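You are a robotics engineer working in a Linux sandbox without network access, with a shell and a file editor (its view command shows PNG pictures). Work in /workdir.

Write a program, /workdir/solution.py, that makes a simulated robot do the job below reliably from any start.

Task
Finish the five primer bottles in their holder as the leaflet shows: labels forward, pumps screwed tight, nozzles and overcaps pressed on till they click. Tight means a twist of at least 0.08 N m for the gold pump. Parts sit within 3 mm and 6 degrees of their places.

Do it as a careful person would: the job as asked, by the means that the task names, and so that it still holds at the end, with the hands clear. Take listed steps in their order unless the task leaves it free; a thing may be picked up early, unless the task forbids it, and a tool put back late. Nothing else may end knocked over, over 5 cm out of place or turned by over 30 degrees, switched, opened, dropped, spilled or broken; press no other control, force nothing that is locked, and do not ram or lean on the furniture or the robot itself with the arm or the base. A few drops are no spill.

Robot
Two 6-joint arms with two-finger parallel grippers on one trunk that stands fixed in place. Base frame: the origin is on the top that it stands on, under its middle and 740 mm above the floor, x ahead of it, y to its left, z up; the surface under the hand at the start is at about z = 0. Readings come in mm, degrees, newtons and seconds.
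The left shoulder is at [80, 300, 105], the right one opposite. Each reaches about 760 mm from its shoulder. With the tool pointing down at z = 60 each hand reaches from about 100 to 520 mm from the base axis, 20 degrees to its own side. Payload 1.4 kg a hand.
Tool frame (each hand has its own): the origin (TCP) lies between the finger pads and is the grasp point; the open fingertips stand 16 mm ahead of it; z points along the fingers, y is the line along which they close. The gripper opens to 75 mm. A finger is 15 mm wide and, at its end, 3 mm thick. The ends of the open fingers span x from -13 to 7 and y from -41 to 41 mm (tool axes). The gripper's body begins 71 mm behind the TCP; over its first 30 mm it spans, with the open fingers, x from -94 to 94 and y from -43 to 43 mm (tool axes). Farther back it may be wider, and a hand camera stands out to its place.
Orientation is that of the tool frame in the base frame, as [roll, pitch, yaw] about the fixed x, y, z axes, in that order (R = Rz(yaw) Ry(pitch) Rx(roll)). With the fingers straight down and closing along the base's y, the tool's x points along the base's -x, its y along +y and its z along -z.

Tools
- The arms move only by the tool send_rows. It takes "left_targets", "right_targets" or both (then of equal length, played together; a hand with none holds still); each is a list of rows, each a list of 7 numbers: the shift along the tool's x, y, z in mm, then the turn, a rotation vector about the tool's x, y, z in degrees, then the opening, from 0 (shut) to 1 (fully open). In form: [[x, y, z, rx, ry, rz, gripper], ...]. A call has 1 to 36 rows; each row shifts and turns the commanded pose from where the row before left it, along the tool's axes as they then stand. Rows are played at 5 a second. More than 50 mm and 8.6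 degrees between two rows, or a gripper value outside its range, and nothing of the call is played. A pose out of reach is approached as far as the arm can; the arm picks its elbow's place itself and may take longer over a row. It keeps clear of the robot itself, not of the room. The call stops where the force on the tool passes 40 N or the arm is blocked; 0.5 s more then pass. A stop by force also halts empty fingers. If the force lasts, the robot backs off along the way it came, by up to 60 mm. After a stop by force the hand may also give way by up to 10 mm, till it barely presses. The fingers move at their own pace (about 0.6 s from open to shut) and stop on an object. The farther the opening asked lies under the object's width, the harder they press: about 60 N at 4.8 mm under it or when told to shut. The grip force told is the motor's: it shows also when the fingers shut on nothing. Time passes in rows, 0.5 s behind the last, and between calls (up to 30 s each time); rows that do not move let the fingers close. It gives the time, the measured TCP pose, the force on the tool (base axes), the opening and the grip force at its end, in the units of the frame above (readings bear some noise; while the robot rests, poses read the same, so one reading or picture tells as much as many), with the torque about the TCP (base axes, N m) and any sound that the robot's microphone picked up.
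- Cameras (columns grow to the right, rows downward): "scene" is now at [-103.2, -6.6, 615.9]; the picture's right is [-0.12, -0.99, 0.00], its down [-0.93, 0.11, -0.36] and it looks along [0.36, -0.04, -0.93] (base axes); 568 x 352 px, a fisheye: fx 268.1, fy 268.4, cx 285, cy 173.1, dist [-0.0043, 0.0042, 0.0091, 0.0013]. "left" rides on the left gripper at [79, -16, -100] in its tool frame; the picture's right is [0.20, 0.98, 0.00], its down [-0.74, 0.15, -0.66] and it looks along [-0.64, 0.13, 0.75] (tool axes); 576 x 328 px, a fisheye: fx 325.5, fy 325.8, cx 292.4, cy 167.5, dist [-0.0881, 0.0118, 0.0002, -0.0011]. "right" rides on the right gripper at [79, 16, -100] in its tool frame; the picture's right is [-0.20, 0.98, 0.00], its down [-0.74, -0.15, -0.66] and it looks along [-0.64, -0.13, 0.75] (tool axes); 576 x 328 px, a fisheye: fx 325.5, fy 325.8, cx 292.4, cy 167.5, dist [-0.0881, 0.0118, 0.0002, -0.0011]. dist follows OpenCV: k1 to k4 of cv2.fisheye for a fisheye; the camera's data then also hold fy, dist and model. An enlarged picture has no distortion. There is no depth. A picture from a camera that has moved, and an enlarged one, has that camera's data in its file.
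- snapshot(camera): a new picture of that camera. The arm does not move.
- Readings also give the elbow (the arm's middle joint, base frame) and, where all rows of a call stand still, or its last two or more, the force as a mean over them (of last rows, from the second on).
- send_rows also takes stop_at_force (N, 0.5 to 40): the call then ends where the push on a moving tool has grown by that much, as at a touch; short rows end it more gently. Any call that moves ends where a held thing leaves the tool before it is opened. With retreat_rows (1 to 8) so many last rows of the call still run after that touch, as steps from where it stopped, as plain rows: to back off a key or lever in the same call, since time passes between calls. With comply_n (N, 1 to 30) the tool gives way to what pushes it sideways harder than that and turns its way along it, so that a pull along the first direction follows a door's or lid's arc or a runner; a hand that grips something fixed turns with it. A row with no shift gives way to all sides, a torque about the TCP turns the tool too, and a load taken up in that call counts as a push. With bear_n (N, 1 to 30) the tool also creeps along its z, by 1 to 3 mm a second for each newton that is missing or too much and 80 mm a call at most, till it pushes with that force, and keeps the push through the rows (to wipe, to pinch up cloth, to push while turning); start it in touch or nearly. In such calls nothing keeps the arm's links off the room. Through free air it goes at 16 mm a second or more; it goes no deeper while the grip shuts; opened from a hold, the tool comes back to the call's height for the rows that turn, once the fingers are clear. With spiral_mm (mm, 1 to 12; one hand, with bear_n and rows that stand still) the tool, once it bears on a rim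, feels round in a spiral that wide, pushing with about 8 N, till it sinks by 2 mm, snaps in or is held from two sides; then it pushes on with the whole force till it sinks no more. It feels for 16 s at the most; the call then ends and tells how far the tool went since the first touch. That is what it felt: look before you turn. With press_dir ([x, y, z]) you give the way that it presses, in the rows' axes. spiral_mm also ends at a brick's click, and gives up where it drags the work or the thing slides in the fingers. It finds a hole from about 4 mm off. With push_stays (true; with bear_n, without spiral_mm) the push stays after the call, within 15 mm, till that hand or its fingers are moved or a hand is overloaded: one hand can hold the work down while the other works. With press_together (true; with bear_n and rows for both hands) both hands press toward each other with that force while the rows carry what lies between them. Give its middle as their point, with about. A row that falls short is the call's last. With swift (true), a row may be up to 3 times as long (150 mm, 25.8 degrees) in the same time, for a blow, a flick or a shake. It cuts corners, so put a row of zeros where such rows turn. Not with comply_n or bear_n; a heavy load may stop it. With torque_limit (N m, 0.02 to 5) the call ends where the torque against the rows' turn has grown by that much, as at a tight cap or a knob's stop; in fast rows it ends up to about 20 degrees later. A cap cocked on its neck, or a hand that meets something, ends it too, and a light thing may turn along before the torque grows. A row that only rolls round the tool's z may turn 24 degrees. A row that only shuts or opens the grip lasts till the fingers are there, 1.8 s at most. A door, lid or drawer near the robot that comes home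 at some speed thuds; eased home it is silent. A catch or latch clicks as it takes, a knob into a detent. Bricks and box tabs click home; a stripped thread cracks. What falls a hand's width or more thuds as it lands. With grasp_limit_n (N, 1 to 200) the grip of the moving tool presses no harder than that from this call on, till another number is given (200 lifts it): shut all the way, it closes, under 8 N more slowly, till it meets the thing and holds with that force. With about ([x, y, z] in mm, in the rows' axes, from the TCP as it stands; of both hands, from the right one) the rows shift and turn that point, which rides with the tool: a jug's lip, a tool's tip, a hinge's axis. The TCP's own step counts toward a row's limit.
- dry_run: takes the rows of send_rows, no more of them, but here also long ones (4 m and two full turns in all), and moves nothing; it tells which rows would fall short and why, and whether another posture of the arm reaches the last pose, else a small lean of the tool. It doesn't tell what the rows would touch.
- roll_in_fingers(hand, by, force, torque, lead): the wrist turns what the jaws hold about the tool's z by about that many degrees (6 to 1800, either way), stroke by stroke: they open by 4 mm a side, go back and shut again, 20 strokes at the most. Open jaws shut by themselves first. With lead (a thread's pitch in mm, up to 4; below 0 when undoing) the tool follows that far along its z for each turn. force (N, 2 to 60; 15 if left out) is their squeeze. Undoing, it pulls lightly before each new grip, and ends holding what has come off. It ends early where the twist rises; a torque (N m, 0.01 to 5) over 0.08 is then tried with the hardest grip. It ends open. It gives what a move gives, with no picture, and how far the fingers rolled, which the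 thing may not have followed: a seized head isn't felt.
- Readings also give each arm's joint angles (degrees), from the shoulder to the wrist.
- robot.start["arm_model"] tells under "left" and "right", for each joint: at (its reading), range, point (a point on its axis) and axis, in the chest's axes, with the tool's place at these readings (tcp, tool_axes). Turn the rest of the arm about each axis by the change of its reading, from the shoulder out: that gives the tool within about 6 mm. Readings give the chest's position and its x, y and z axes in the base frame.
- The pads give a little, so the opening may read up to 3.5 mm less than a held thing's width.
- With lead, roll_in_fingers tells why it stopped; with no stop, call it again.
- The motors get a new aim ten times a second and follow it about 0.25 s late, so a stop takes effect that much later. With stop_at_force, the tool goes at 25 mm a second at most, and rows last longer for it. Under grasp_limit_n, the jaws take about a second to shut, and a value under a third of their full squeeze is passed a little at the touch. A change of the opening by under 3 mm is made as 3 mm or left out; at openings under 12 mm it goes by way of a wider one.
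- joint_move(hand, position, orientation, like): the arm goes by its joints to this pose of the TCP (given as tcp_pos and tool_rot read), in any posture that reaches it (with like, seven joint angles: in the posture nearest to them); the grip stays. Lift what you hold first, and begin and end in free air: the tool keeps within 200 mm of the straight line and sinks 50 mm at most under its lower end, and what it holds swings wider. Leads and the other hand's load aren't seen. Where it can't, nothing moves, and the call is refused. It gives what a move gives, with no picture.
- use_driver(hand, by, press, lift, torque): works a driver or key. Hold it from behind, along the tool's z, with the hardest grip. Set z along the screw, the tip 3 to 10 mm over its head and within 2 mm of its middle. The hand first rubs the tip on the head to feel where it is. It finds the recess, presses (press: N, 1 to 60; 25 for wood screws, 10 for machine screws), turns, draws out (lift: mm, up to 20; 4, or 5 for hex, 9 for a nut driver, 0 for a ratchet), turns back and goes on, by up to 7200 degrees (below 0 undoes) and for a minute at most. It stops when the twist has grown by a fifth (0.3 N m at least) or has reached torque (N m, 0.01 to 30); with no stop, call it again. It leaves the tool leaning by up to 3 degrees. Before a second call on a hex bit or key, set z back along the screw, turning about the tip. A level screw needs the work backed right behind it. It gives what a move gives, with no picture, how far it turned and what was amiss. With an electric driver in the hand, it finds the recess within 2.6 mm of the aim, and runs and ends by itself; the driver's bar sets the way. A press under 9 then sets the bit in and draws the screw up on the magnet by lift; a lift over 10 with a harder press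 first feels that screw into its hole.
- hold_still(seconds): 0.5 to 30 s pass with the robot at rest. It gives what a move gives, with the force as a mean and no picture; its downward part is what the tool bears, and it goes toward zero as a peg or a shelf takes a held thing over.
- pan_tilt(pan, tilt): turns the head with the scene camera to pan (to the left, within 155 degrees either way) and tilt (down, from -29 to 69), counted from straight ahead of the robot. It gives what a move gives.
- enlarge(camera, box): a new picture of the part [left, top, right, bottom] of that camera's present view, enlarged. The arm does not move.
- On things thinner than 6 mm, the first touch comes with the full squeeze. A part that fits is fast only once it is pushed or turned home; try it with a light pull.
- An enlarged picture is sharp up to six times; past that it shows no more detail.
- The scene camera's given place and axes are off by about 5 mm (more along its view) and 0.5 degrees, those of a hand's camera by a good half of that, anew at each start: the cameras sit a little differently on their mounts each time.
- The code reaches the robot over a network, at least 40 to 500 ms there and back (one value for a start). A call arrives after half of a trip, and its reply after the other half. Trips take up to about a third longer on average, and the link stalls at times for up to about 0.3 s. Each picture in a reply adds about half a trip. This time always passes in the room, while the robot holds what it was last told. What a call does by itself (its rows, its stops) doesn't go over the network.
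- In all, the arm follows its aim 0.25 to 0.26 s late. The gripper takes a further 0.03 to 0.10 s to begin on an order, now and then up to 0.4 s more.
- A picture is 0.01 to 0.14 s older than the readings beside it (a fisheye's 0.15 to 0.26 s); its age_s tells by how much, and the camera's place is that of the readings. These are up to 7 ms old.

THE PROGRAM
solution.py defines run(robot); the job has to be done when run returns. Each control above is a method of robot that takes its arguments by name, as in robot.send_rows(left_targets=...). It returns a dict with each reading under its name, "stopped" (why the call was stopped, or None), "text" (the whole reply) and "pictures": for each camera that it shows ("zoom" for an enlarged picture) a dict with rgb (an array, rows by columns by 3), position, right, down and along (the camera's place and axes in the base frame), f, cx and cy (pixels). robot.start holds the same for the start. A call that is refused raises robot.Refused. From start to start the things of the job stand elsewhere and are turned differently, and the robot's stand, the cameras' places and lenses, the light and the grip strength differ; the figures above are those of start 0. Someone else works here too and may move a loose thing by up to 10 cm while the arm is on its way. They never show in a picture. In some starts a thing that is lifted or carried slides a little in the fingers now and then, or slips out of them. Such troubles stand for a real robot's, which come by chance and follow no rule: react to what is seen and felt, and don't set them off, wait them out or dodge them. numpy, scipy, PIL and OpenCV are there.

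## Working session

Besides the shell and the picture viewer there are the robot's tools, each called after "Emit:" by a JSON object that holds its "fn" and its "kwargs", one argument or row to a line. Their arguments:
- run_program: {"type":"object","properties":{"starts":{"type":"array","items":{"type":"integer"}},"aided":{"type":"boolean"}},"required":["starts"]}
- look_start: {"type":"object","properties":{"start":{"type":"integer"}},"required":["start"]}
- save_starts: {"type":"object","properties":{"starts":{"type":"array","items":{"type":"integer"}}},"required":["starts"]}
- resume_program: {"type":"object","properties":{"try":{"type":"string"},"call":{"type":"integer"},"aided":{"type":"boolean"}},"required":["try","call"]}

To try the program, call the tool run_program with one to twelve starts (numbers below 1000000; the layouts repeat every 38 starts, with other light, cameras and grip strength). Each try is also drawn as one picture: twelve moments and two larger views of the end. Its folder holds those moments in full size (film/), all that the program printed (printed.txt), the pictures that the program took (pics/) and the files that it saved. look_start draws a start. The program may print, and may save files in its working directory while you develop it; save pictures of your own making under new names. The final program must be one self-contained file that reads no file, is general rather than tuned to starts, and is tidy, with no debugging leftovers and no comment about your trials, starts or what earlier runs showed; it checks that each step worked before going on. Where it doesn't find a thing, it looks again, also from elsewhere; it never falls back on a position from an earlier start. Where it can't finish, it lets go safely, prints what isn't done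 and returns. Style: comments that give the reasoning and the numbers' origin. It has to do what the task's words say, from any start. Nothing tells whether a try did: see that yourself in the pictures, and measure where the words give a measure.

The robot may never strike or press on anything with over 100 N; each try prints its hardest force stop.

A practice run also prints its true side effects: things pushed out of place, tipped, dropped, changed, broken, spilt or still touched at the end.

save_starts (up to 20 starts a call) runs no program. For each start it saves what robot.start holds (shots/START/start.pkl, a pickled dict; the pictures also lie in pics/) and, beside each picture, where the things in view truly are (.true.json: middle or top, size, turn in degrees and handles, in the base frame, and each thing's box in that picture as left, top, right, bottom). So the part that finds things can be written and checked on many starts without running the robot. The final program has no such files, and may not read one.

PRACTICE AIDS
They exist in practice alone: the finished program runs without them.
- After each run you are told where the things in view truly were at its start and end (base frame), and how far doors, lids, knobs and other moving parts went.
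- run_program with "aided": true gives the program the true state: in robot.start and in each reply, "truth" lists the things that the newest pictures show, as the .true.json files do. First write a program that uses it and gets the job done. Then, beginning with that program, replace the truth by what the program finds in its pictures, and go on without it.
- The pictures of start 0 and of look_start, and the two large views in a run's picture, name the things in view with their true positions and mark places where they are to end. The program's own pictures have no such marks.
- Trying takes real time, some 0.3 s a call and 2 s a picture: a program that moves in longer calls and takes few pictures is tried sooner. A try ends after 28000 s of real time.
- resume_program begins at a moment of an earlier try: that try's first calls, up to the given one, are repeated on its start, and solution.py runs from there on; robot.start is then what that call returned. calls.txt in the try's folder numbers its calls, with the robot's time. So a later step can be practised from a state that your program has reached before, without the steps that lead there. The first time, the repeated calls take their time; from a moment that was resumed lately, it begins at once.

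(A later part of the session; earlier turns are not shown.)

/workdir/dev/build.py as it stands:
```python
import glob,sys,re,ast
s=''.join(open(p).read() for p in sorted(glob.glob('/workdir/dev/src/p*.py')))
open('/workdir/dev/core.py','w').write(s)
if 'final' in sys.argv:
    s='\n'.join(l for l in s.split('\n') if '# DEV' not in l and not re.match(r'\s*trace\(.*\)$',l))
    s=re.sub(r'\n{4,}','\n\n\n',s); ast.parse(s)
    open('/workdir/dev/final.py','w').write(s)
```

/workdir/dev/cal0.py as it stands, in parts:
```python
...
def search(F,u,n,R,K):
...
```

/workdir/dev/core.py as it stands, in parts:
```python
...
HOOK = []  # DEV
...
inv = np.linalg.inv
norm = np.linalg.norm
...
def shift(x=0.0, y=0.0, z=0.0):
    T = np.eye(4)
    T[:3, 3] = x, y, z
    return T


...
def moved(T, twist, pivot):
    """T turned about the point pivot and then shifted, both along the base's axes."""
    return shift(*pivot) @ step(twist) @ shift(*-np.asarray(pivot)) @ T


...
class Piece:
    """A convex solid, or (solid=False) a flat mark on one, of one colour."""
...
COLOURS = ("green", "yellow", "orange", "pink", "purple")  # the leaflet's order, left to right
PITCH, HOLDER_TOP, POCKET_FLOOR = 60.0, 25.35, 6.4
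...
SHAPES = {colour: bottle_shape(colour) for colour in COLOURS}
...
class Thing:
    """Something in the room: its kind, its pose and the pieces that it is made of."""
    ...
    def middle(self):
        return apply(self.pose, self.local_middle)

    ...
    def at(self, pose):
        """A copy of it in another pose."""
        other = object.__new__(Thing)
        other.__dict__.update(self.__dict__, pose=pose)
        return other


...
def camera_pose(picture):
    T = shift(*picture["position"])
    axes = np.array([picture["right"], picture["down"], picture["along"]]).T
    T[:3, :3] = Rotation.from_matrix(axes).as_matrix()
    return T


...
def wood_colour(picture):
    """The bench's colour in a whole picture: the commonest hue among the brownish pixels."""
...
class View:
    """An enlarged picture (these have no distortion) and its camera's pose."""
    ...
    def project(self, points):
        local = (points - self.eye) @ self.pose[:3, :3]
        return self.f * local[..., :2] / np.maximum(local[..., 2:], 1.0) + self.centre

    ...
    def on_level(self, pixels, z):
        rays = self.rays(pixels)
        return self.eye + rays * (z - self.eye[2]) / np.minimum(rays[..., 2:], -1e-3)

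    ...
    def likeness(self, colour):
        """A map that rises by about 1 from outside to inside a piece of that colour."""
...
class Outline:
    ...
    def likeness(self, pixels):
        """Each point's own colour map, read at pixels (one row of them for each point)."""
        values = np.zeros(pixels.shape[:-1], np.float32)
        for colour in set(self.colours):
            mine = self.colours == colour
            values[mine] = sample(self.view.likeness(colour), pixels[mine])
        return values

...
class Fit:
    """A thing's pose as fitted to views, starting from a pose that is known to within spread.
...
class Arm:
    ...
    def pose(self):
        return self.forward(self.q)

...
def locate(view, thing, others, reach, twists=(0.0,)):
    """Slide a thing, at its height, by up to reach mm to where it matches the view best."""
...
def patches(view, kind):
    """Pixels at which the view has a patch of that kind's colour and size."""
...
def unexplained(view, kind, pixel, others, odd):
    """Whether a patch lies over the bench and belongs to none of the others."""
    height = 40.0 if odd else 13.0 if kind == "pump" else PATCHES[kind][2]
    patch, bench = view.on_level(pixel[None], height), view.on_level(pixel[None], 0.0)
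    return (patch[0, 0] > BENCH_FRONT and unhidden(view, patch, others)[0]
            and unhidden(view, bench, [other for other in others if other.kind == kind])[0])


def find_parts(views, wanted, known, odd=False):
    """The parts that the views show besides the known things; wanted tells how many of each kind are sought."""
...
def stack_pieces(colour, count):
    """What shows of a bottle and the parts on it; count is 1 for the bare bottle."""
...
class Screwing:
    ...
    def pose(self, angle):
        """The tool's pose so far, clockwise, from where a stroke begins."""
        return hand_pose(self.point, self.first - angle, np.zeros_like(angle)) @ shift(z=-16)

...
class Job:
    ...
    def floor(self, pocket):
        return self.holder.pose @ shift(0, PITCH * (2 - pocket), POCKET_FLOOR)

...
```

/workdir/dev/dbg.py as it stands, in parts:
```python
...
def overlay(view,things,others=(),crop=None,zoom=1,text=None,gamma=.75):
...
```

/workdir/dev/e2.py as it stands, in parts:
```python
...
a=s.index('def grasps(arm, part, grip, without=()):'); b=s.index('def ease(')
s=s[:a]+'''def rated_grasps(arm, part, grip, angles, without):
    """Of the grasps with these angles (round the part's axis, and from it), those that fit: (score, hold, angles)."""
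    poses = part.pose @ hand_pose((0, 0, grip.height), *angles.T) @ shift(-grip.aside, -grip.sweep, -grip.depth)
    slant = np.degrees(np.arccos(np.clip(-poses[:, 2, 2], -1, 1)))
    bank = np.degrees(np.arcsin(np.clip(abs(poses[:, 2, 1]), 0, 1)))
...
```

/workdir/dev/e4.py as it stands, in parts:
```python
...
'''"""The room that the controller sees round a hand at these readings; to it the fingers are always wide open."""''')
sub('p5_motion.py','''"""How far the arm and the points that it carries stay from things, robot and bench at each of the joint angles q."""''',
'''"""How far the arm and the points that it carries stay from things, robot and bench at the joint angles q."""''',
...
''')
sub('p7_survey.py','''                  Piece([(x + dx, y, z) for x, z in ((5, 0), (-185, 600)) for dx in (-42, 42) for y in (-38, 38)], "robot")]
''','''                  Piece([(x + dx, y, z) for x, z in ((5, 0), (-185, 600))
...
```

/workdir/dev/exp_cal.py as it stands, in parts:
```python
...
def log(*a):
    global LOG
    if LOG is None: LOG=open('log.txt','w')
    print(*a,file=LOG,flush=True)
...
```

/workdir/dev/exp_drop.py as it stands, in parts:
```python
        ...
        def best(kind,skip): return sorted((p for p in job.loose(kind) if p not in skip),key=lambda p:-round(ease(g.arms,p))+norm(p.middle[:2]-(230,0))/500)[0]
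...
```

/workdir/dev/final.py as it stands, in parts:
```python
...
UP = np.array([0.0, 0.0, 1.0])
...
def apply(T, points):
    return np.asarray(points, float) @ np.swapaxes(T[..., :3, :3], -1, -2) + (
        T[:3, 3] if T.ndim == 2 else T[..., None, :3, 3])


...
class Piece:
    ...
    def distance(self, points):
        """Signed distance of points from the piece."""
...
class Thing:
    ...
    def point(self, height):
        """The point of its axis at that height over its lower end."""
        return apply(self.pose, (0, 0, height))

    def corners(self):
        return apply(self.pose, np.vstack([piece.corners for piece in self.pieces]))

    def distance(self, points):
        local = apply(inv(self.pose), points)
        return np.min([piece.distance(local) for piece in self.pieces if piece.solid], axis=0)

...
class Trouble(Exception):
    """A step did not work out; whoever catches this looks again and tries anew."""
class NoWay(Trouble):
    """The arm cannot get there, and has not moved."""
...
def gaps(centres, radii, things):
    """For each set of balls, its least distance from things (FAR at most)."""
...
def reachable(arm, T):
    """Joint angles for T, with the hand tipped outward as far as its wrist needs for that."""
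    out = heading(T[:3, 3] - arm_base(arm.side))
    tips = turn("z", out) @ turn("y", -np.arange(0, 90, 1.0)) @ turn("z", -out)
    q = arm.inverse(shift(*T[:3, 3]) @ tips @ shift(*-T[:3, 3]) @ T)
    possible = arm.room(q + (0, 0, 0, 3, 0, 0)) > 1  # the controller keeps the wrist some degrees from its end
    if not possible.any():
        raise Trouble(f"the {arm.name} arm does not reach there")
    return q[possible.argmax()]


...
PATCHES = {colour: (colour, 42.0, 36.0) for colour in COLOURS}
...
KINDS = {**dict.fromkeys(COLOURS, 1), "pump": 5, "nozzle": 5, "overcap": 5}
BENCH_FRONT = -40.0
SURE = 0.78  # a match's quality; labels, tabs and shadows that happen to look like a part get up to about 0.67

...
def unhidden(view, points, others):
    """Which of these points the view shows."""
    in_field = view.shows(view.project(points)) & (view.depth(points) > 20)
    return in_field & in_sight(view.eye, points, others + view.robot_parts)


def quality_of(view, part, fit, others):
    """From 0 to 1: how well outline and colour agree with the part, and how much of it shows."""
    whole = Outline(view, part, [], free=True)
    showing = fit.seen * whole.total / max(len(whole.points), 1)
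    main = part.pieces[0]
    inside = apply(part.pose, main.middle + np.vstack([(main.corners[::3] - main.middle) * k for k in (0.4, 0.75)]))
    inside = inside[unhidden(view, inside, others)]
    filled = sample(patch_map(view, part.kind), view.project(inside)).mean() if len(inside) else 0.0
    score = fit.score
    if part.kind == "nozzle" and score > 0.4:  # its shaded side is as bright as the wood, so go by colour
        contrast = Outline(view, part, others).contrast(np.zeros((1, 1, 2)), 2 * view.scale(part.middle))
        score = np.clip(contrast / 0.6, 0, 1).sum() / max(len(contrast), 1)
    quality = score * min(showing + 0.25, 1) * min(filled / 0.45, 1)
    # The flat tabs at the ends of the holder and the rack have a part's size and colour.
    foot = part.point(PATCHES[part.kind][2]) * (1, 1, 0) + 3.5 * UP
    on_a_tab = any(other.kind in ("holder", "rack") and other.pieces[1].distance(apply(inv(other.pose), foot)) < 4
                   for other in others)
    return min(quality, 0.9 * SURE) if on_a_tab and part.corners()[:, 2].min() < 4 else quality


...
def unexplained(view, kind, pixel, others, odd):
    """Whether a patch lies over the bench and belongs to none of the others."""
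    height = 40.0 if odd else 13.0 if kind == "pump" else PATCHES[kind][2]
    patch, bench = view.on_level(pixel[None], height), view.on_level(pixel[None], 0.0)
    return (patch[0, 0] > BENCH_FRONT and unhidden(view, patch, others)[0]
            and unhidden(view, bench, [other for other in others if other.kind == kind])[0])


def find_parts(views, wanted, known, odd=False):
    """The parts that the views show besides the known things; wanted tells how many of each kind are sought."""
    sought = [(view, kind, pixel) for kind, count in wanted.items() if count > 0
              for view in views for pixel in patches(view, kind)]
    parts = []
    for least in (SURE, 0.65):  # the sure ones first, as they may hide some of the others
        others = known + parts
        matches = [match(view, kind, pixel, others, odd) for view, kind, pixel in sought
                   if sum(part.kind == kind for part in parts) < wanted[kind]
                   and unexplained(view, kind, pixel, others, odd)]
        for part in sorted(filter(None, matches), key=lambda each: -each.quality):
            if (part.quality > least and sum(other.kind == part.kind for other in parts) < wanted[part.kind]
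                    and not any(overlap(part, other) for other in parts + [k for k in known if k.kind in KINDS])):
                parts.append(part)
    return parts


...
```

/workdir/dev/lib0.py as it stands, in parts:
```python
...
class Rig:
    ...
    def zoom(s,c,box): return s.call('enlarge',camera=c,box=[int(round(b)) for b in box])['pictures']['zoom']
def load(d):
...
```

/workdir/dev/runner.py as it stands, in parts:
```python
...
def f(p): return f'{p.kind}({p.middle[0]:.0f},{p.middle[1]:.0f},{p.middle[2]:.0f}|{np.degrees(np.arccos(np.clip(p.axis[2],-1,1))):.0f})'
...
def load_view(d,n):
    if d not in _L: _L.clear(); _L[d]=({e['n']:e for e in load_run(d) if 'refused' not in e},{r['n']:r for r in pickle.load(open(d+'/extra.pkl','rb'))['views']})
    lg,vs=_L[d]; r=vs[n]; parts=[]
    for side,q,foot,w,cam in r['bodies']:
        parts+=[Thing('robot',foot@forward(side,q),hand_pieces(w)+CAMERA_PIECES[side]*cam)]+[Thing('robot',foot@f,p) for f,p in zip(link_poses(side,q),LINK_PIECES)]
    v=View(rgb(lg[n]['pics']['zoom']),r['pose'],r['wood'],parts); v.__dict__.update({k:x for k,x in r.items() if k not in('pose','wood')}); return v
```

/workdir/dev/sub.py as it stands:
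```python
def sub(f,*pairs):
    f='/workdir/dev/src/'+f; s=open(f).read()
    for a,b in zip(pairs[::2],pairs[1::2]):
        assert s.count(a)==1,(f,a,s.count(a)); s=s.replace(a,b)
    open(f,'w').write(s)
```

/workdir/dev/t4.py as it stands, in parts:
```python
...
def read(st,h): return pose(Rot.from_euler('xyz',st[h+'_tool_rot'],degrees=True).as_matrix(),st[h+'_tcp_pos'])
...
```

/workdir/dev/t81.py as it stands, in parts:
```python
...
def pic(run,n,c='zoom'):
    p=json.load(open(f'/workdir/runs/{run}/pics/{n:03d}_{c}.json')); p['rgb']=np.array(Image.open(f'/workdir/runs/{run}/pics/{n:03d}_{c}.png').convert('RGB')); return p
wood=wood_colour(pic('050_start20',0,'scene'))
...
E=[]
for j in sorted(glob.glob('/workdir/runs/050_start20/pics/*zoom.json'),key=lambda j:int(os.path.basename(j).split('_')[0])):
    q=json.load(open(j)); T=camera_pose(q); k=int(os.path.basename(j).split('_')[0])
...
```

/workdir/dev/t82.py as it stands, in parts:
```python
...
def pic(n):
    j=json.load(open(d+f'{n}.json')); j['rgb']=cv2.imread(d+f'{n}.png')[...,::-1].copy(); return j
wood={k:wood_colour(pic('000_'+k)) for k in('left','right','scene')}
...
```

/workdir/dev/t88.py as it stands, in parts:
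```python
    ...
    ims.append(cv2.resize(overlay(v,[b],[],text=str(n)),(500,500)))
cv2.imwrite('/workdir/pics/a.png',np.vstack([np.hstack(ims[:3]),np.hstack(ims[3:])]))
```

Emit:
{"fn": "run_program", "kwargs": {
  "starts": [27,28,29,30]
}}

```text
start 27: the program ran to its end; ended at 1608 s after 1048 calls; force stops 0; side effects: none; picture: runs/054_start27/film.png
truly, at the start (base frame, mm): green primer bottle middle [485.0, 312.0, 38.0], turned 22.0 degrees; yellow primer bottle middle [322.0, 479.0, 38.0], turned -70.0 degrees; orange primer bottle middle [293.0, 390.0, 38.0], turned 49.0 degrees; pink primer bottle middle [211.0, 48.0, 38.0], turned -98.0 degrees; purple primer bottle middle [378.0, 199.0, 38.0], turned -73.0 degrees; gold pump middle [505.0, -251.0, 12.0], turned 59.0 degrees; white nozzle middle [227.0, 325.0, 7.0], turned -97.0 degrees; round overcap middle [412.0, -358.0, 15.0], turned -48.0 degrees; gold pump middle [177.0, -111.0, 12.0], turned 45.0 degrees; round overcap middle [389.0, 33.0, 15.0], turned 179.0 degrees; gold pump middle [317.0, -87.0, 12.0], turned 126.0 degrees; round overcap middle [531.0, -169.0, 15.0], turned -42.0 degrees; gold pump middle [82.0, -108.0, 12.0], turned 138.0 degrees; white nozzle middle [434.0, -6.0, 7.0], turned 28.0 degrees; round overcap middle [482.0, 33.0, 15.0], turned -79.0 degrees; gold pump middle [253.0, -76.0, 12.0], turned 1.0 degrees
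truly, at the end (base frame, mm): green primer bottle middle [302.0, 220.0, 44.0], turned -90.0 degrees; yellow primer bottle middle [301.0, 159.0, 44.0], turned -90.0 degrees; orange primer bottle middle [301.0, 100.0, 44.0], turned -89.0 degrees; pink primer bottle middle [301.0, 40.0, 44.0], turned -90.0 degrees; purple primer bottle middle [301.0, -19.0, 44.0], turned -90.0 degrees; gold pump middle [301.0, -19.0, 60.0], turned 176.0 degrees; white nozzle middle [302.0, 220.0, 103.0], turned -99.0 degrees; round overcap middle [301.0, -19.0, 101.0], turned -176.0 degrees; gold pump middle [301.0, 40.0, 60.0], turned 149.0 degrees; round overcap middle [301.0, 100.0, 101.0], turned -128.0 degrees; round overcap middle [301.0, 40.0, 101.0], turned 26.0 degrees; gold pump middle [301.0, 100.0, 60.0], turned 175.0 degrees; white nozzle middle [301.0, 40.0, 103.0], turned 26.0 degrees; round overcap middle [301.0, 159.0, 101.0], turned -80.0 degrees; round overcap middle [302.0, 220.0, 101.0], turned 52.0 degrees; side panel middle [266.0, -460.0, 38.0], turned -90.0 degrees
All five bottles are finished.

start 28: the program ran to its end; ended at 2854 s after 1648 calls; force stops 0; side effects: none; picture: runs/054_start28/film.png
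truly, at the start (base frame, mm): green primer bottle middle [468.0, 319.0, 38.0], turned -43.0 degrees; yellow primer bottle middle [95.0, 450.0, 38.0], turned -56.0 degrees; orange primer bottle middle [394.0, 123.0, 38.0], turned 125.0 degrees; pink primer bottle middle [338.0, 373.0, 38.0], turned -134.0 degrees; purple primer bottle middle [317.0, 574.0, 38.0], turned 44.0 degrees; gold pump middle [440.0, 193.0, 12.0], turned 56.0 degrees; round overcap middle [527.0, -212.0, 15.0], turned -174.0 degrees; gold pump middle [328.0, -192.0, 12.0], turned 100.0 degrees; white nozzle middle [364.0, 260.0, 7.0], turned 171.0 degrees; round overcap middle [475.0, 45.0, 15.0], turned 36.0 degrees; gold pump middle [335.0, 26.0, 12.0], turned -55.0 degrees; white nozzle middle [92.0, 26.0, 7.0], turned 71.0 degrees; round overcap middle [575.0, -99.0, 15.0], turned -29.0 degrees; gold pump middle [417.0, 21.0, 12.0], turned 56.0 degrees; white nozzle middle [167.0, 116.0, 7.0], turned 15.0 degrees; round overcap middle [217.0, 63.0, 15.0], turned -65.0 degrees
truly, at the end (base frame, mm): green primer bottle middle [302.0, 319.0, 44.0], turned -90.0 degrees; yellow primer bottle middle [301.0, 260.0, 44.0], turned -90.0 degrees; orange primer bottle middle [302.0, 199.0, 44.0], turned 90.0 degrees; pink primer bottle middle [302.0, 140.0, 44.0], turned 90.0 degrees; purple primer bottle middle [301.0, 80.0, 44.0], turned -90.0 degrees; gold pump middle [302.0, 319.0, 60.0], turned 132.0 degrees; round overcap middle [301.0, 80.0, 101.0], turned -96.0 degrees; gold pump middle [301.0, 80.0, 60.0], turned 171.0 degrees; white nozzle middle [302.0, 200.0, 103.0], turned -67.0 degrees; round overcap middle [301.0, 260.0, 101.0], turned 34.0 degrees; gold pump middle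 [302.0, 140.0, 60.0], turned 136.0 degrees; round overcap middle [302.0, 140.0, 101.0], turned -1.0 degrees; gold pump middle [301.0, 260.0, 60.0], turned -51.0 degrees; round overcap middle [302.0, 319.0, 101.0], turned 16.0 degrees; gold pump middle [302.0, 199.0, 60.0], turned -162.0 degrees; white nozzle middle [302.0, 319.0, 103.0], turned 154.0 degrees
Looking again, as the pump is not where it should be.
Looking again, as the nozzle is not where it should be.
Looking again, as no nozzle can be taken.
Looking again, as the left arm does not reach there.
All five bottles are finished.

start 29: the program ran to its end; ended at 2152 s after 1135 calls; force stops 0; side effects: none; picture: runs/054_start29/film.png
truly, at the start (base frame, mm): green primer bottle middle [457.0, 70.0, 38.0], turned -28.0 degrees; yellow primer bottle middle [366.0, 366.0, 38.0], turned 160.0 degrees; orange primer bottle middle [158.0, 289.0, 38.0], turned 127.0 degrees; pink primer bottle middle [180.0, 405.0, 38.0], turned -178.0 degrees; purple primer bottle middle [460.0, 380.0, 38.0], turned -167.0 degrees; gold pump middle [391.0, -18.0, 12.0], turned -50.0 degrees; white nozzle middle [364.0, 141.0, 7.0], turned -16.0 degrees; round overcap middle [174.0, 47.0, 15.0], turned -98.0 degrees; gold pump middle [255.0, -59.0, 12.0], turned -165.0 degrees; white nozzle middle [446.0, 151.0, 7.0], turned -142.0 degrees; round overcap middle [394.0, -259.0, 15.0], turned 154.0 degrees; gold pump middle [195.0, -166.0, 12.0], turned 74.0 degrees; white nozzle middle [127.0, 184.0, 7.0], turned -98.0 degrees; round overcap middle [206.0, -20.0, 15.0], turned 13.0 degrees; gold pump middle [369.0, 84.0, 12.0], turned -146.0 degrees; white nozzle middle [231.0, 170.0,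 7.0], turned 107.0 degrees
truly, at the end (base frame, mm): green primer bottle middle [302.0, 220.0, 44.0], turned -90.0 degrees; yellow primer bottle middle [301.0, 160.0, 44.0], turned 90.0 degrees; orange primer bottle middle [301.0, 100.0, 44.0], turned 90.0 degrees; pink primer bottle middle [301.0, 40.0, 44.0], turned 90.0 degrees; purple primer bottle middle [301.0, -19.0, 44.0], turned 90.0 degrees; gold pump middle [301.0, 160.0, 60.0], turned -135.0 degrees; white nozzle middle [301.0, 40.0, 103.0], turned -55.0 degrees; round overcap middle [302.0, 220.0, 101.0], turned -69.0 degrees; white nozzle middle [301.0, 100.0, 103.0], turned -138.0 degrees; round overcap middle [301.0, 40.0, 101.0], turned 158.0 degrees; gold pump middle [301.0, 40.0, 60.0], turned -176.0 degrees; round overcap middle [301.0, 160.0, 101.0], turned 70.0 degrees; gold pump middle [301.0, 100.0, 60.0], turned 179.0 degrees; white nozzle middle [301.0, 160.0, 103.0], turned 141.0 degrees; round overcap middle [301.0, -19.0, 101.0], turned -80.0 degrees; gold pump middle [301.0, -19.0, 60.0], turned 167.0 degrees
All five bottles are finished.

start 30: the program ran to its end; ended at 1618 s after 1116 calls; force stops 0; side effects: none; picture: runs/054_start30/film.png
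truly, at the start (base frame, mm): green primer bottle middle [386.0, 326.0, 38.0], turned -175.0 degrees; yellow primer bottle middle [223.0, 276.0, 38.0], turned -170.0 degrees; orange primer bottle middle [346.0, 447.0, 38.0], turned 29.0 degrees; pink primer bottle middle [142.0, 255.0, 38.0], turned 164.0 degrees; purple primer bottle middle [240.0, 502.0, 38.0], turned -2.0 degrees; gold pump middle [454.0, 162.0, 13.0], turned 3.0 degrees; white nozzle middle [449.0, 358.0, 7.0], turned 23.0 degrees; round overcap middle [576.0, -110.0, 15.0], turned 7.0 degrees; gold pump middle [206.0, -6.0, 12.0], turned 76.0 degrees; round overcap middle [95.0, 25.0, 15.0], turned 128.0 degrees; gold pump middle [402.0, 21.0, 12.0], turned -42.0 degrees; round overcap middle [454.0, -212.0, 15.0], turned -105.0 degrees; gold pump middle [392.0, 243.0, 12.0], turned 0.0 degrees; round overcap middle [312.0, -184.0, 15.0], turned 3.0 degrees; gold pump middle [346.0, 189.0, 12.0], turned 179.0 degrees; white nozzle middle [249.0, 412.0, 7.0], turned -37.0 degrees
truly, at the end (base frame, mm): green primer bottle middle [301.0, 320.0, 44.0], turned -90.0 degrees; yellow primer bottle middle [301.0, 259.0, 44.0], turned 90.0 degrees; orange primer bottle middle [302.0, 200.0, 44.0], turned -90.0 degrees; pink primer bottle middle [301.0, 139.0, 44.0], turned 90.0 degrees; purple primer bottle middle [301.0, 80.0, 44.0], turned -90.0 degrees; gold pump middle [302.0, 200.0, 60.0], turned -170.0 degrees; white nozzle middle [301.0, 140.0, 103.0], turned -33.0 degrees; round overcap middle [301.0, 259.0, 101.0], turned -168.0 degrees; gold pump middle [301.0, 80.0, 60.0], turned -139.0 degrees; round overcap middle [301.0, 320.0, 101.0], turned -116.0 degrees; gold pump middle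 [301.0, 139.0, 60.0], turned -139.0 degrees; round overcap middle [301.0, 80.0, 101.0], turned -16.0 degrees; gold pump middle [301.0, 320.0, 60.0], turned 137.0 degrees; round overcap middle [302.0, 200.0, 101.0], turned 4.0 degrees; gold pump middle [301.0, 259.0, 60.0], turned -171.0 degrees; white nozzle middle [302.0, 200.0, 103.0], turned -115.0 degrees
All five bottles are finished.
```

View /workdir/runs/054_start28/film.png

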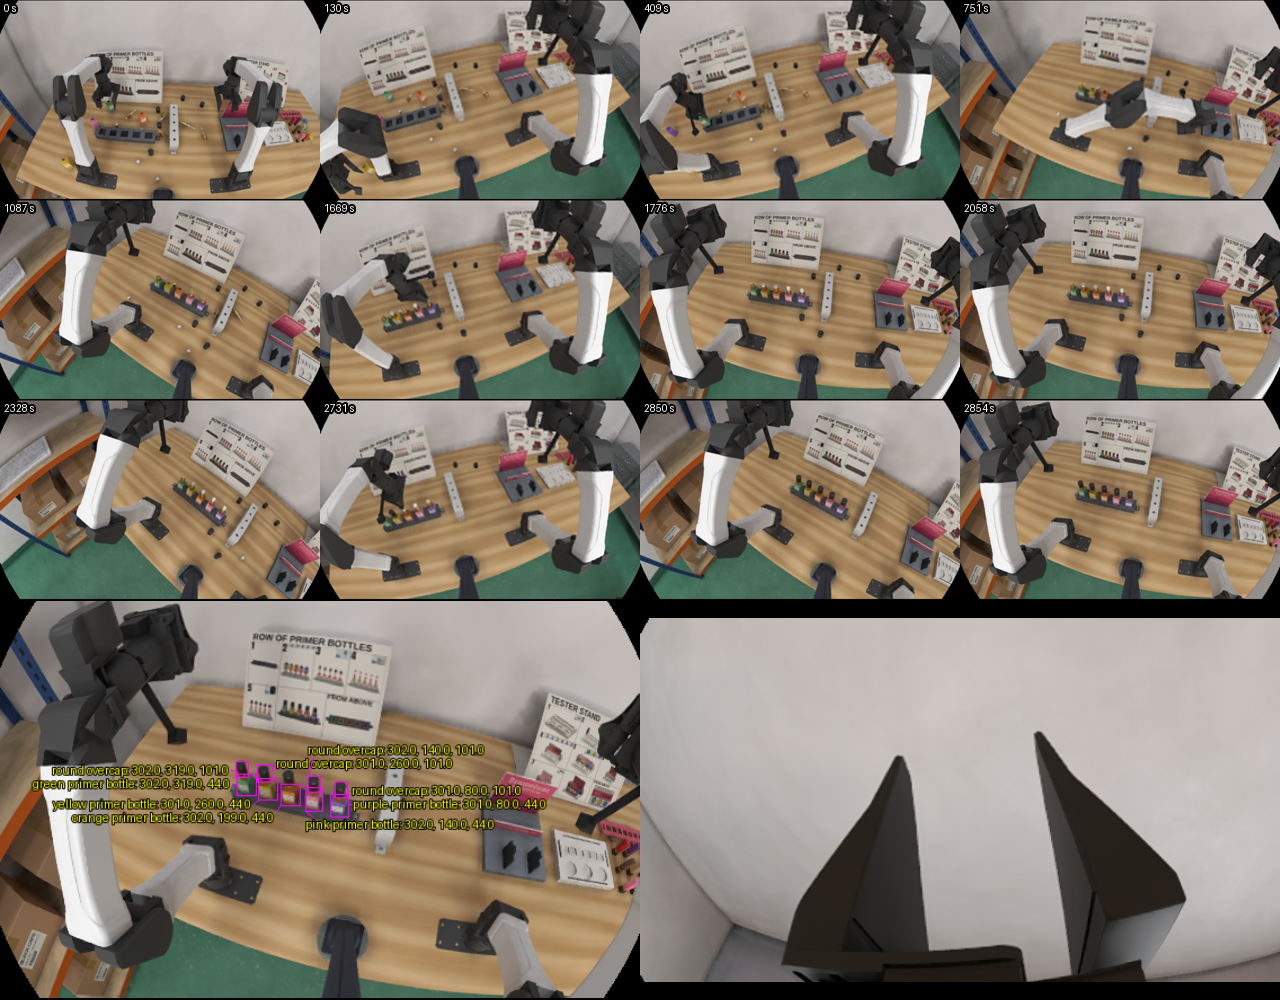

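```bash
cd /workdir/runs/054_start28; ls film; python - <<'E'
L=[l.split() for l in open('calls.txt')]
prev=0
for l in L:
    if l[-1]=='pan_tilt' and int(l[0])-prev>30: print(l[:2],end=' ')
    if l[-1]=='pan_tilt': prev=int(l[0])
E
```

```text
00_0s.png
01_130s.png
02_409s.png
03_751s.png
04_1087s.png
05_1669s.png
06_1776s.png
07_2058s.png
08_2328s.png
09_2731s.png
10_2850s.png
11_2854s.png
['80', '108.4'] ['339', '596.9'] ['601', '1084.4'] ['996', '1771.9'] ['1150', '2054.3'] ['1295', '2327.6'] ['1634', '2847.0'] 
```

```bash
cd /workdir/dev; cat > t89.py <<'E'
from core import *
import json,glob,os,sys
run=sys.argv[1]; lo,hi=int(sys.argv[2]),int(sys.argv[3]); d=f'/workdir/runs/{run}/'
calls=[l.split() for l in open(d+'calls.txt')]; E=[int(l[0]) for l in calls if l[-1]=='enlarge']
J=sorted(glob.glob(d+'pics/*zoom.json'),key=lambda j:int(os.path.basename(j).split('_')[0])); assert len(E)==len(J),(len(E),len(J))
tiles=[]; W=int(sys.argv[4]) if len(sys.argv)>4 else 300
for n,j in zip(E,J):
    q=json.load(open(j)); T=camera_pose(q)
    if lo<=n<=hi and not(T[0,3]<-50 and T[2,3]>550):
        im=cv2.imread(j[:-4]+'png'); r=T[:3,:3]@np.array([(im.shape[1]/2-q['cx'])/q['f'],(im.shape[0]/2-q['cy'])/q['f'],1]); c=T[:3,3]+r*(10-T[2,3])/r[2]
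        im=cv2.resize(im,(W,W)); cv2.putText(im,f'{n}/{os.path.basename(j)[:-10]} {c[0]:.0f},{c[1]:.0f}',(2,14),0,.5,(0,255,255),1); tiles.append(im)
print(len(tiles)); C=1500//W; tiles=tiles[:C*(1300//W)]; tiles+=[np.zeros_like(tiles[0])]*(-len(tiles)%C)
cv2.imwrite('/workdir/pics/a.png',np.vstack([np.hstack(tiles[i:i+C]) for i in range(0,len(tiles),C)]))
E
python t89.py 054_start28 975 1150 214; sed -n 1275,1297p ../runs/054_start28/calls.txt | tr '\n' ';'
```

```text
39
1275 2294.2 s send_rows;1276 2295.4 s send_rows;1277 2296.6 s send_rows;1278 2297.9 s send_rows;1279 2299.5 s send_rows;1280 2301.2 s send_rows;1281 2301.3 s enlarge;1282 2303.0 s send_rows;1283 2305.8 s send_rows;1284 2306.0 s dry_run;1285 2311.7 s send_rows;1286 2311.8 s enlarge;1287 2313.6 s send_rows;1288 2314.9 s send_rows;1289 2316.1 s send_rows;1290 2317.6 s send_rows;1291 2318.8 s send_rows;1292 2320.4 s send_rows;1293 2320.6 s dry_run;1294 2325.7 s send_rows;1295 2327.6 s pan_tilt;1296 2327.8 s snapshot;1297 2328.0 s enlarge;
```

View /workdir/pics/a.png

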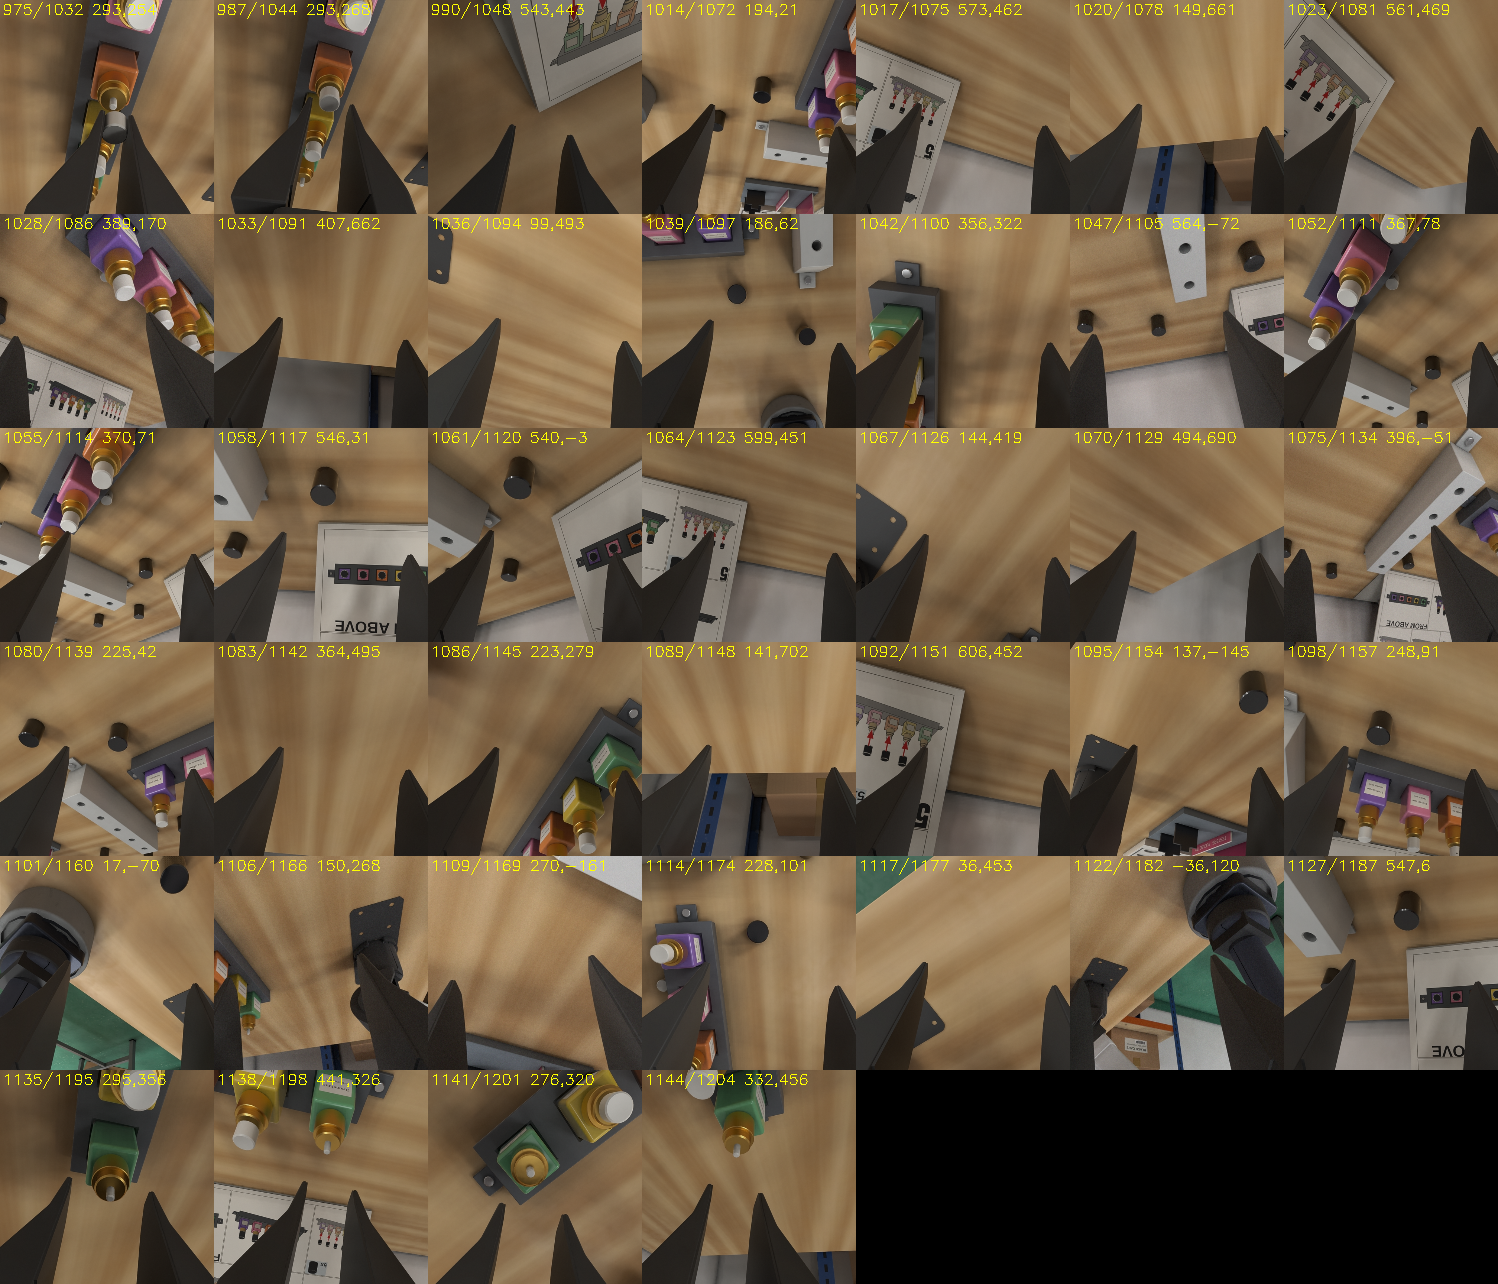

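```bash
cd /workdir/dev; cat > t90.py <<'E'
from runner import *
import json, cv2, glob
np.set_printoptions(suppress=True,precision=2,linewidth=150)
d='/workdir/runs/054_start28/pics/'
def pic(n):
    j=json.load(open(d+f'{n}.json')); j['rgb']=cv2.imread(d+f'{n}.png')[...,::-1].copy(); return j
wood={k:wood_colour(pic('000_'+k)) for k in('left','right','scene')}
h=Thing('holder',shift(301.4,199.7)); floor=lambda k:h.pose@shift(0,PITCH*(2-k),POCKET_FLOOR); rack=Thing('rack',h.pose@shift(60,-240))
pieces=list(SHAPES['holder'])+[Piece(q.corners+(60,-240,0),q.colour,q.solid,q.round,q.traced) for q in SHAPES['rack']]; C=(2,3,3,3,3)
for k,c in enumerate(C):
    for q in stack_pieces(COLOURS[k],c): pieces.append(Piece(q.corners+(0,PITCH*(2-k),POCKET_FLOOR),q.colour,q.solid,q.round,q.traced))
row=Thing('row',h.pose,pieces); known=[h,rack]+[Thing('stack',floor(k),stack_pieces(COLOURS[k],c)) for k,c in enumerate(C)]
out=[];ims=[]
for n in sys.argv[1:]:
    if os.path.exists(f'n28_{n}.pkl'): p,pose=pickle.load(open(f'n28_{n}.pkl','rb')); v=View(p,pose,wood['left'])
    else:
        p=pic(n+'_zoom'); v=View(p,camera_pose(p),wood['left']); best=None; rng=np.random.default_rng(0)
        for i in range(40):
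            st=moved(row.pose,np.r_[rng.normal(0,3,3),rng.normal(0,2.5,3)],v.eye); r=row.at(st); r.pose=locate(v,r,[],25)
            f_=Fit([v],r,[],(15,15,15,4,4,4),reach=12,pivot=floor(3)[:3,3]); f_=Fit([v],r.at(f_.pose),[],(15,15,15,4,4,4),reach=6,pivot=floor(3)[:3,3])
            if best is None or f_.score>best.score: best=f_
        v.pose=row.pose@inv(best.pose)@v.pose; print('row',best.score); pickle.dump((p,v.pose),open(f'n28_{n}.pkl','wb'))
    core.HOOK[:]=[lambda *a: print('   match',f(a[1]),round(a[1].quality,2))]
    for px in patches(v,'nozzle'):
        P=v.on_level(px,7)
        if 330<P[0]<380 and 100<P[1]<200: print(n,'patch',px,P,unexplained(v,'nozzle',px,known,False), np.log((v.rgb[int(px[1]),int(px[0])]+4)/(v.wood+4)))
    find_parts([v],{'nozzle':1},known)
    c=v.project(np.array([345,150,7.])); ims.append(np.hstack([cv2.resize(cv2.getRectSubPix(x,(160,160),tuple(map(float,c))),(400,400)) for x in (overlay(v,known,[]),np.repeat((np.clip(v.likeness('white'),0,1)*255).astype(np.uint8)[...,None],3,2))]))
cv2.imwrite('/workdir/pics/a.png',np.vstack(ims))
E
python t90.py 1111 1114
```

```text
row 0.7602106
1111 patch [298. 188.] [346.47 121.45   7.  ] True [-0.3  -0.11  0.19]
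   match nozzle(342,122,7|0) 0.71
   match nozzle(548,32,7|180) 0.33
   match nozzle(549,53,7|0) 0.33
   match nozzle(598,4,7|0) 0.29
   match nozzle(342,122,7|0) 0.71
   match nozzle(548,32,7|180) 0.33
   match nozzle(549,53,7|0) 0.33
   match nozzle(598,4,7|0) 0.29
row 0.7699932
1114 patch [286. 152.] [331.88 138.13   7.  ] False [0.17 0.38 0.69]
1114 patch [292. 198.] [347.85 118.4    7.  ] True [-0.26 -0.07  0.23]
   match nozzle(342,122,7|0) 0.65
   match nozzle(756,-140,7|0) 0.4
   match nozzle(636,-24,7|0) 0.38
   match nozzle(546,33,7|0) 0.36
   match nozzle(549,123,7|0) 0.31
   match nozzle(548,64,7|0) 0.28
   match nozzle(595,-131,7|0) 0.11
   match nozzle(342,122,7|0) 0.65
   match nozzle(756,-140,7|0) 0.4
   match nozzle(636,-24,7|0) 0.38
   match nozzle(546,33,7|0) 0.36
   match nozzle(549,123,7|0) 0.31
   match nozzle(548,64,7|0) 0.28
   match nozzle(595,-131,7|0) 0.11
```

View /workdir/pics/a.png

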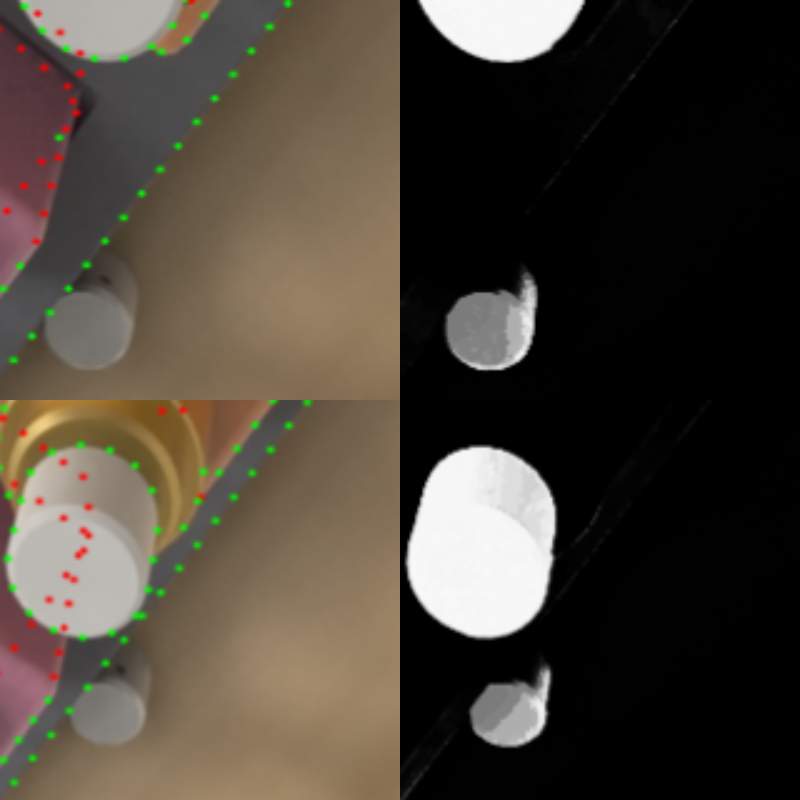

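```bash
cd /workdir/dev; cat > t91.py <<'E'
from runner import *
import re
for run in sys.argv[1:]:
    d=f'/workdir/runs/{run}'; cks=sorted(int(x[2:-4]) for x in os.listdir(d) if x.startswith('ck'))
    job=pickle.load(open(f'{d}/ck{cks[1]}.pkl','rb')); first=int(re.search(r'== \[(\d+)',open(d+'/log.txt').read())[1])
    txt=open(d+'/log.txt').read(); stock=[l for l in txt.split('\n') if l.startswith('stock')][0]
    real=[(m[0],np.array(list(map(float,m[1:3])))) for m in re.findall(r'(\w+)\((-?\d+),(-?\d+),',stock)]
    known=[t for t in job.rig.things if t.kind!='stack']
    load_view(d,[r['n'] for r in pickle.load(open(d+'/extra.pkl','rb'))['views']][0]); ns=[n for n in runner_L[d][1] if cks[0]<n<=first] if 0 else [r['n'] for r in pickle.load(open(d+'/extra.pkl','rb'))['views'] if cks[0]<r['n']<first]
    out=[]
    for n in ns:
        v=load_view(d,n); M=[]; core.HOOK[:]=[lambda *a: M.append(a[1])]
        for odd in (False,True): find_parts([v],{'nozzle':1,'overcap':1,'pump':1},known,odd)
        seen=set()
        for p in M:
            key=(p.kind,*np.round(p.middle[:2]/20))
            if p.quality>0.5 and key not in seen and not any(k==p.kind and norm(x-p.middle[:2])<25 for k,x in real): seen.add(key); out.append(f'{n}:{f(p)}{p.quality:.2f}')
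    print(run,len(ns),'views',out,flush=True)
E
(timeout 280 python t91.py 053_start20 053_start24 049_start2 > o1.txt 2>&1 &) ; timeout 280 python t91.py 053_start25 053_start26 049_start55 > o2.txt 2>&1; sleep 5; cat o1.txt o2.txt
```

```text
053_start20 12 views ['128:nozzle(343,16,33|90)0.58', '131:overcap(291,-38,13|90)0.63', '131:nozzle(344,17,33|90)0.54', '132:nozzle(344,17,33|90)0.58', '132:nozzle(540,-6,8|90)0.56', '136:nozzle(547,-414,7|0)0.56', '140:nozzle(547,-414,7|0)0.59', '143:nozzle(426,-457,33|90)0.52', '143:nozzle(437,-457,33|90)0.51', '143:nozzle(409,-457,33|90)0.50', '146:nozzle(493,-460,33|90)0.52']
053_start24 11 views ['82:overcap(213,507,13|90)0.52', '82:overcap(170,507,13|90)0.52', '86:nozzle(345,-42,33|90)0.65', '87:nozzle(525,182,7|0)0.56', '87:nozzle(345,-42,33|90)0.65', '87:nozzle(426,31,33|90)0.59', '91:nozzle(381,-97,33|90)0.58', '91:nozzle(346,-41,33|90)0.58', '91:nozzle(528,-225,8|90)0.55', '95:nozzle(456,-313,33|90)0.56']
049_start2 15 views ['82:overcap(221,559,15|0)0.59', '83:nozzle(343,170,33|90)0.72', '87:nozzle(556,165,7|0)0.51', '87:nozzle(343,170,33|90)0.62', '91:nozzle(516,-234,33|90)0.56', '95:nozzle(545,-244,7|0)0.51']
053_start25 15 views ['83:nozzle(549,520,7|0)0.62', '86:nozzle(219,271,33|90)0.58', '87:nozzle(549,519,7|0)0.58', '87:nozzle(446,349,33|90)0.60', '87:nozzle(586,536,8|90)0.51', '90:overcap(276,160,13|90)0.66', '90:overcap(295,142,13|90)0.59', '91:overcap(254,251,15|0)0.53', '91:overcap(295,142,13|90)0.67', '91:nozzle(528,110,8|90)0.61', '91:nozzle(662,102,33|90)0.60', '91:nozzle(447,349,33|90)0.59', '91:overcap(276,160,13|90)0.52', '95:nozzle(662,99,33|90)0.62', '98:overcap(139,909,15|0)0.62', '98:overcap(224,910,15|0)0.50', '98:nozzle(347,625,33|90)0.58', '101:overcap(208,910,15|0)0.54', '107:nozzle(541,513,8|90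)0.64', '107:nozzle(348,625,33|90)0.62', '107:nozzle(472,564,33|90)0.60', '107:nozzle(540,474,8|90)0.50', '110:nozzle(228,199,33|90)0.61']
053_start26 16 views ['86:overcap(73,212,13|90)0.55', '87:nozzle(539,471,7|0)0.61', '90:overcap(296,142,13|90)0.66', '90:nozzle(226,57,8|90)0.53', '95:overcap(407,-95,13|90)0.54', '95:nozzle(244,47,33|90)0.52', '98:overcap(129,900,13|90)0.87', '98:nozzle(138,563,33|90)0.64', '98:overcap(217,901,13|90)0.60', '98:nozzle(129,570,33|90)0.58', '110:nozzle(537,470,7|0)0.65', '110:nozzle(533,411,8|90)0.52', '110:nozzle(533,399,8|90)0.52', '110:nozzle(533,437,8|90)0.51', '113:nozzle(129,570,33|90)0.57', '116:overcap(224,902,13|90)0.60', '116:overcap(160,903,13|90)0.55']
049_start55 22 views ['83:nozzle(539,496,7|0)0.74', '83:nozzle(378,421,33|90)0.60', '86:nozzle(300,569,33|90)0.64', '86:nozzle(378,421,33|90)0.61', '86:overcap(72,212,13|90)0.56', '87:nozzle(542,497,7|0)0.61', '87:nozzle(378,422,33|90)0.58', '87:nozzle(537,376,8|90)0.51', '90:overcap(296,141,13|90)0.70', '90:nozzle(215,56,33|90)0.54', '90:nozzle(240,48,33|90)0.53', '91:overcap(295,141,13|90)0.70', '91:nozzle(366,331,33|90)0.61', '95:overcap(495,-63,13|90)0.68', '95:nozzle(241,47,33|90)0.50', '103:nozzle(198,88,33|90)0.58', '108:nozzle(179,480,33|90)0.59', '118:nozzle(539,495,7|0)0.58', '118:nozzle(541,490,33|90)0.60', '127:nozzle(539,494,7|0)0.56', '136:nozzle(378,423,33|90)0.60', '136:nozzle(537,251,8|90)0.50']
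```

```bash
cd /workdir/dev; cp -r src src_run054; cp final.py final_run054.py; python - <<'E'
from sub import sub
sub('p5_motion.py','''        raise Trouble(f"the {arm.name} arm does not reach there")''','''        raise NoWay(f"the {arm.name} arm does not reach there")''')
sub('p7_survey.py',
'''BENCH_FRONT = -40.0
''','''BENCH_FRONT, BENCH_LEFT = -40.0, 545.0  # the bench's edges; the second counts from the holder's middle
''',
'''    quality = score * min(showing + 0.25, 1) * min(filled / 0.45, 1)
    # The flat tabs at the ends of the holder and the rack have a part's size and colour.
    foot = part.point(PATCHES[part.kind][2]) * (1, 1, 0) + 3.5 * UP
    on_a_tab = any(other.kind in ("holder", "rack") and other.pieces[1].distance(apply(inv(other.pose), foot)) < 4
                   for other in others)
    return min(quality, 0.9 * SURE) if on_a_tab and part.corners()[:, 2].min() < 4 else quality
''','''    # The leaflet's corners and the tabs of holder and rack have a part's size and colour, but leave no room for one.
    foot = part.point(PATCHES[part.kind][2]) * (1, 1, 0) + 3.5 * UP
    room = gaps(foot[None], 0.0, [other for other in others if other.kind in ("holder", "rack", "leaflet")])
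    if room < 4 and part.corners()[:, 2].min() < 4:
        score *= 0.7
    return score * min(showing + 0.25, 1) * min(filled / 0.45, 1)
''',
'''    return (patch[0, 0] > BENCH_FRONT and unhidden(view, patch, others)[0]
''','''    left_edge = BENCH_LEFT + next(other.pose[1, 3] for other in others if other.kind == "holder")
    return (patch[0, 0] > BENCH_FRONT and patch[0, 1] < left_edge and unhidden(view, patch, others)[0]
''',
'''(SURE, 0.65):''','''(SURE, 0.6):''')
E
python build.py; sed -i 's/p.quality>0.5 and/p.quality>0.57 and p.middle[2]<30 and/' t91.py
(timeout 280 python t91.py 053_start20 053_start24 049_start2 049_start49 049_start53 > o1.txt 2>&1 &) ; timeout 280 python t91.py 053_start25 053_start26 049_start55 > o2.txt 2>&1; sleep 12; cat o1.txt o2.txt; python t90.py 1111 1114 | grep "342"; cat t24.py | head -20
```

```text
053_start20 12 views []
053_start24 11 views []
049_start2 15 views []
053_start25 15 views []
053_start26 16 views []
049_start55 22 views ['95:overcap(495,-63,13|90)0.68']
   match nozzle(342,122,7|0) 0.71
   match nozzle(342,122,7|0) 0.71
   match nozzle(342,122,7|0) 0.65
   match nozzle(342,122,7|0) 0.65
from old import *
from dbg import *
import sys
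for s in map(int,sys.argv[1:]):
    t0=time.time(); V=old_views(s); H=find_holder(V); v=max(V,key=lambda v:len(Outline(v,H,[]).pixels)); H.pose=Fit([v],H,[],[10,10,.01,.01,.01,3],reach=8).pose
    K=Thing('rack',H.pose@shift(60.5,-240.3)); K.pose=Fit(V,K,[],[5,5,.01,.01,.01,1],reach=8).pose
    known=[H,K,find_leaflet(V,H)]+[Thing('pole',np.eye(4))]+[Thing('other',H.pose,p) for p in FITTINGS]; T=truth_parts(s); M=[]; HOOK[:]=[lambda w,p:M.append(p)]
    P=find_parts(V,{k:n+1 for k,n in KINDS.items()},known); near=lambda p,L:any(p.kind==t.kind and norm(p.middle-t.middle)<16 for t in L); f=lambda p:f'{p.kind[:3]}({p.middle[0]:.0f},{p.middle[1]:.0f})'
    extra=find_parts(V,{'pump':5-sum(p.kind=='pump' for p in P)},known+P,odd=True); P+=extra
    rej=sorted([m for m in M if not near(m,P)],key=lambda m:-m.quality)[:2]
    print(s,f'{time.time()-t0:.0f}s',len(P),[k for k,n in KINDS.items() if sum(p.kind==k for p in P)>n],'low',[f'{f(p)}{p.quality:.2f}' for p in P if p.quality<.72],'miss',[f(t) for t in T if not near(t,P)],'rej',[f'{f(p)}{p.quality:.2f}' for p in rej],'odd',[(f(p),p.axis[2].round(2),round(p.quality,2)) for p in extra],flush=True)
```

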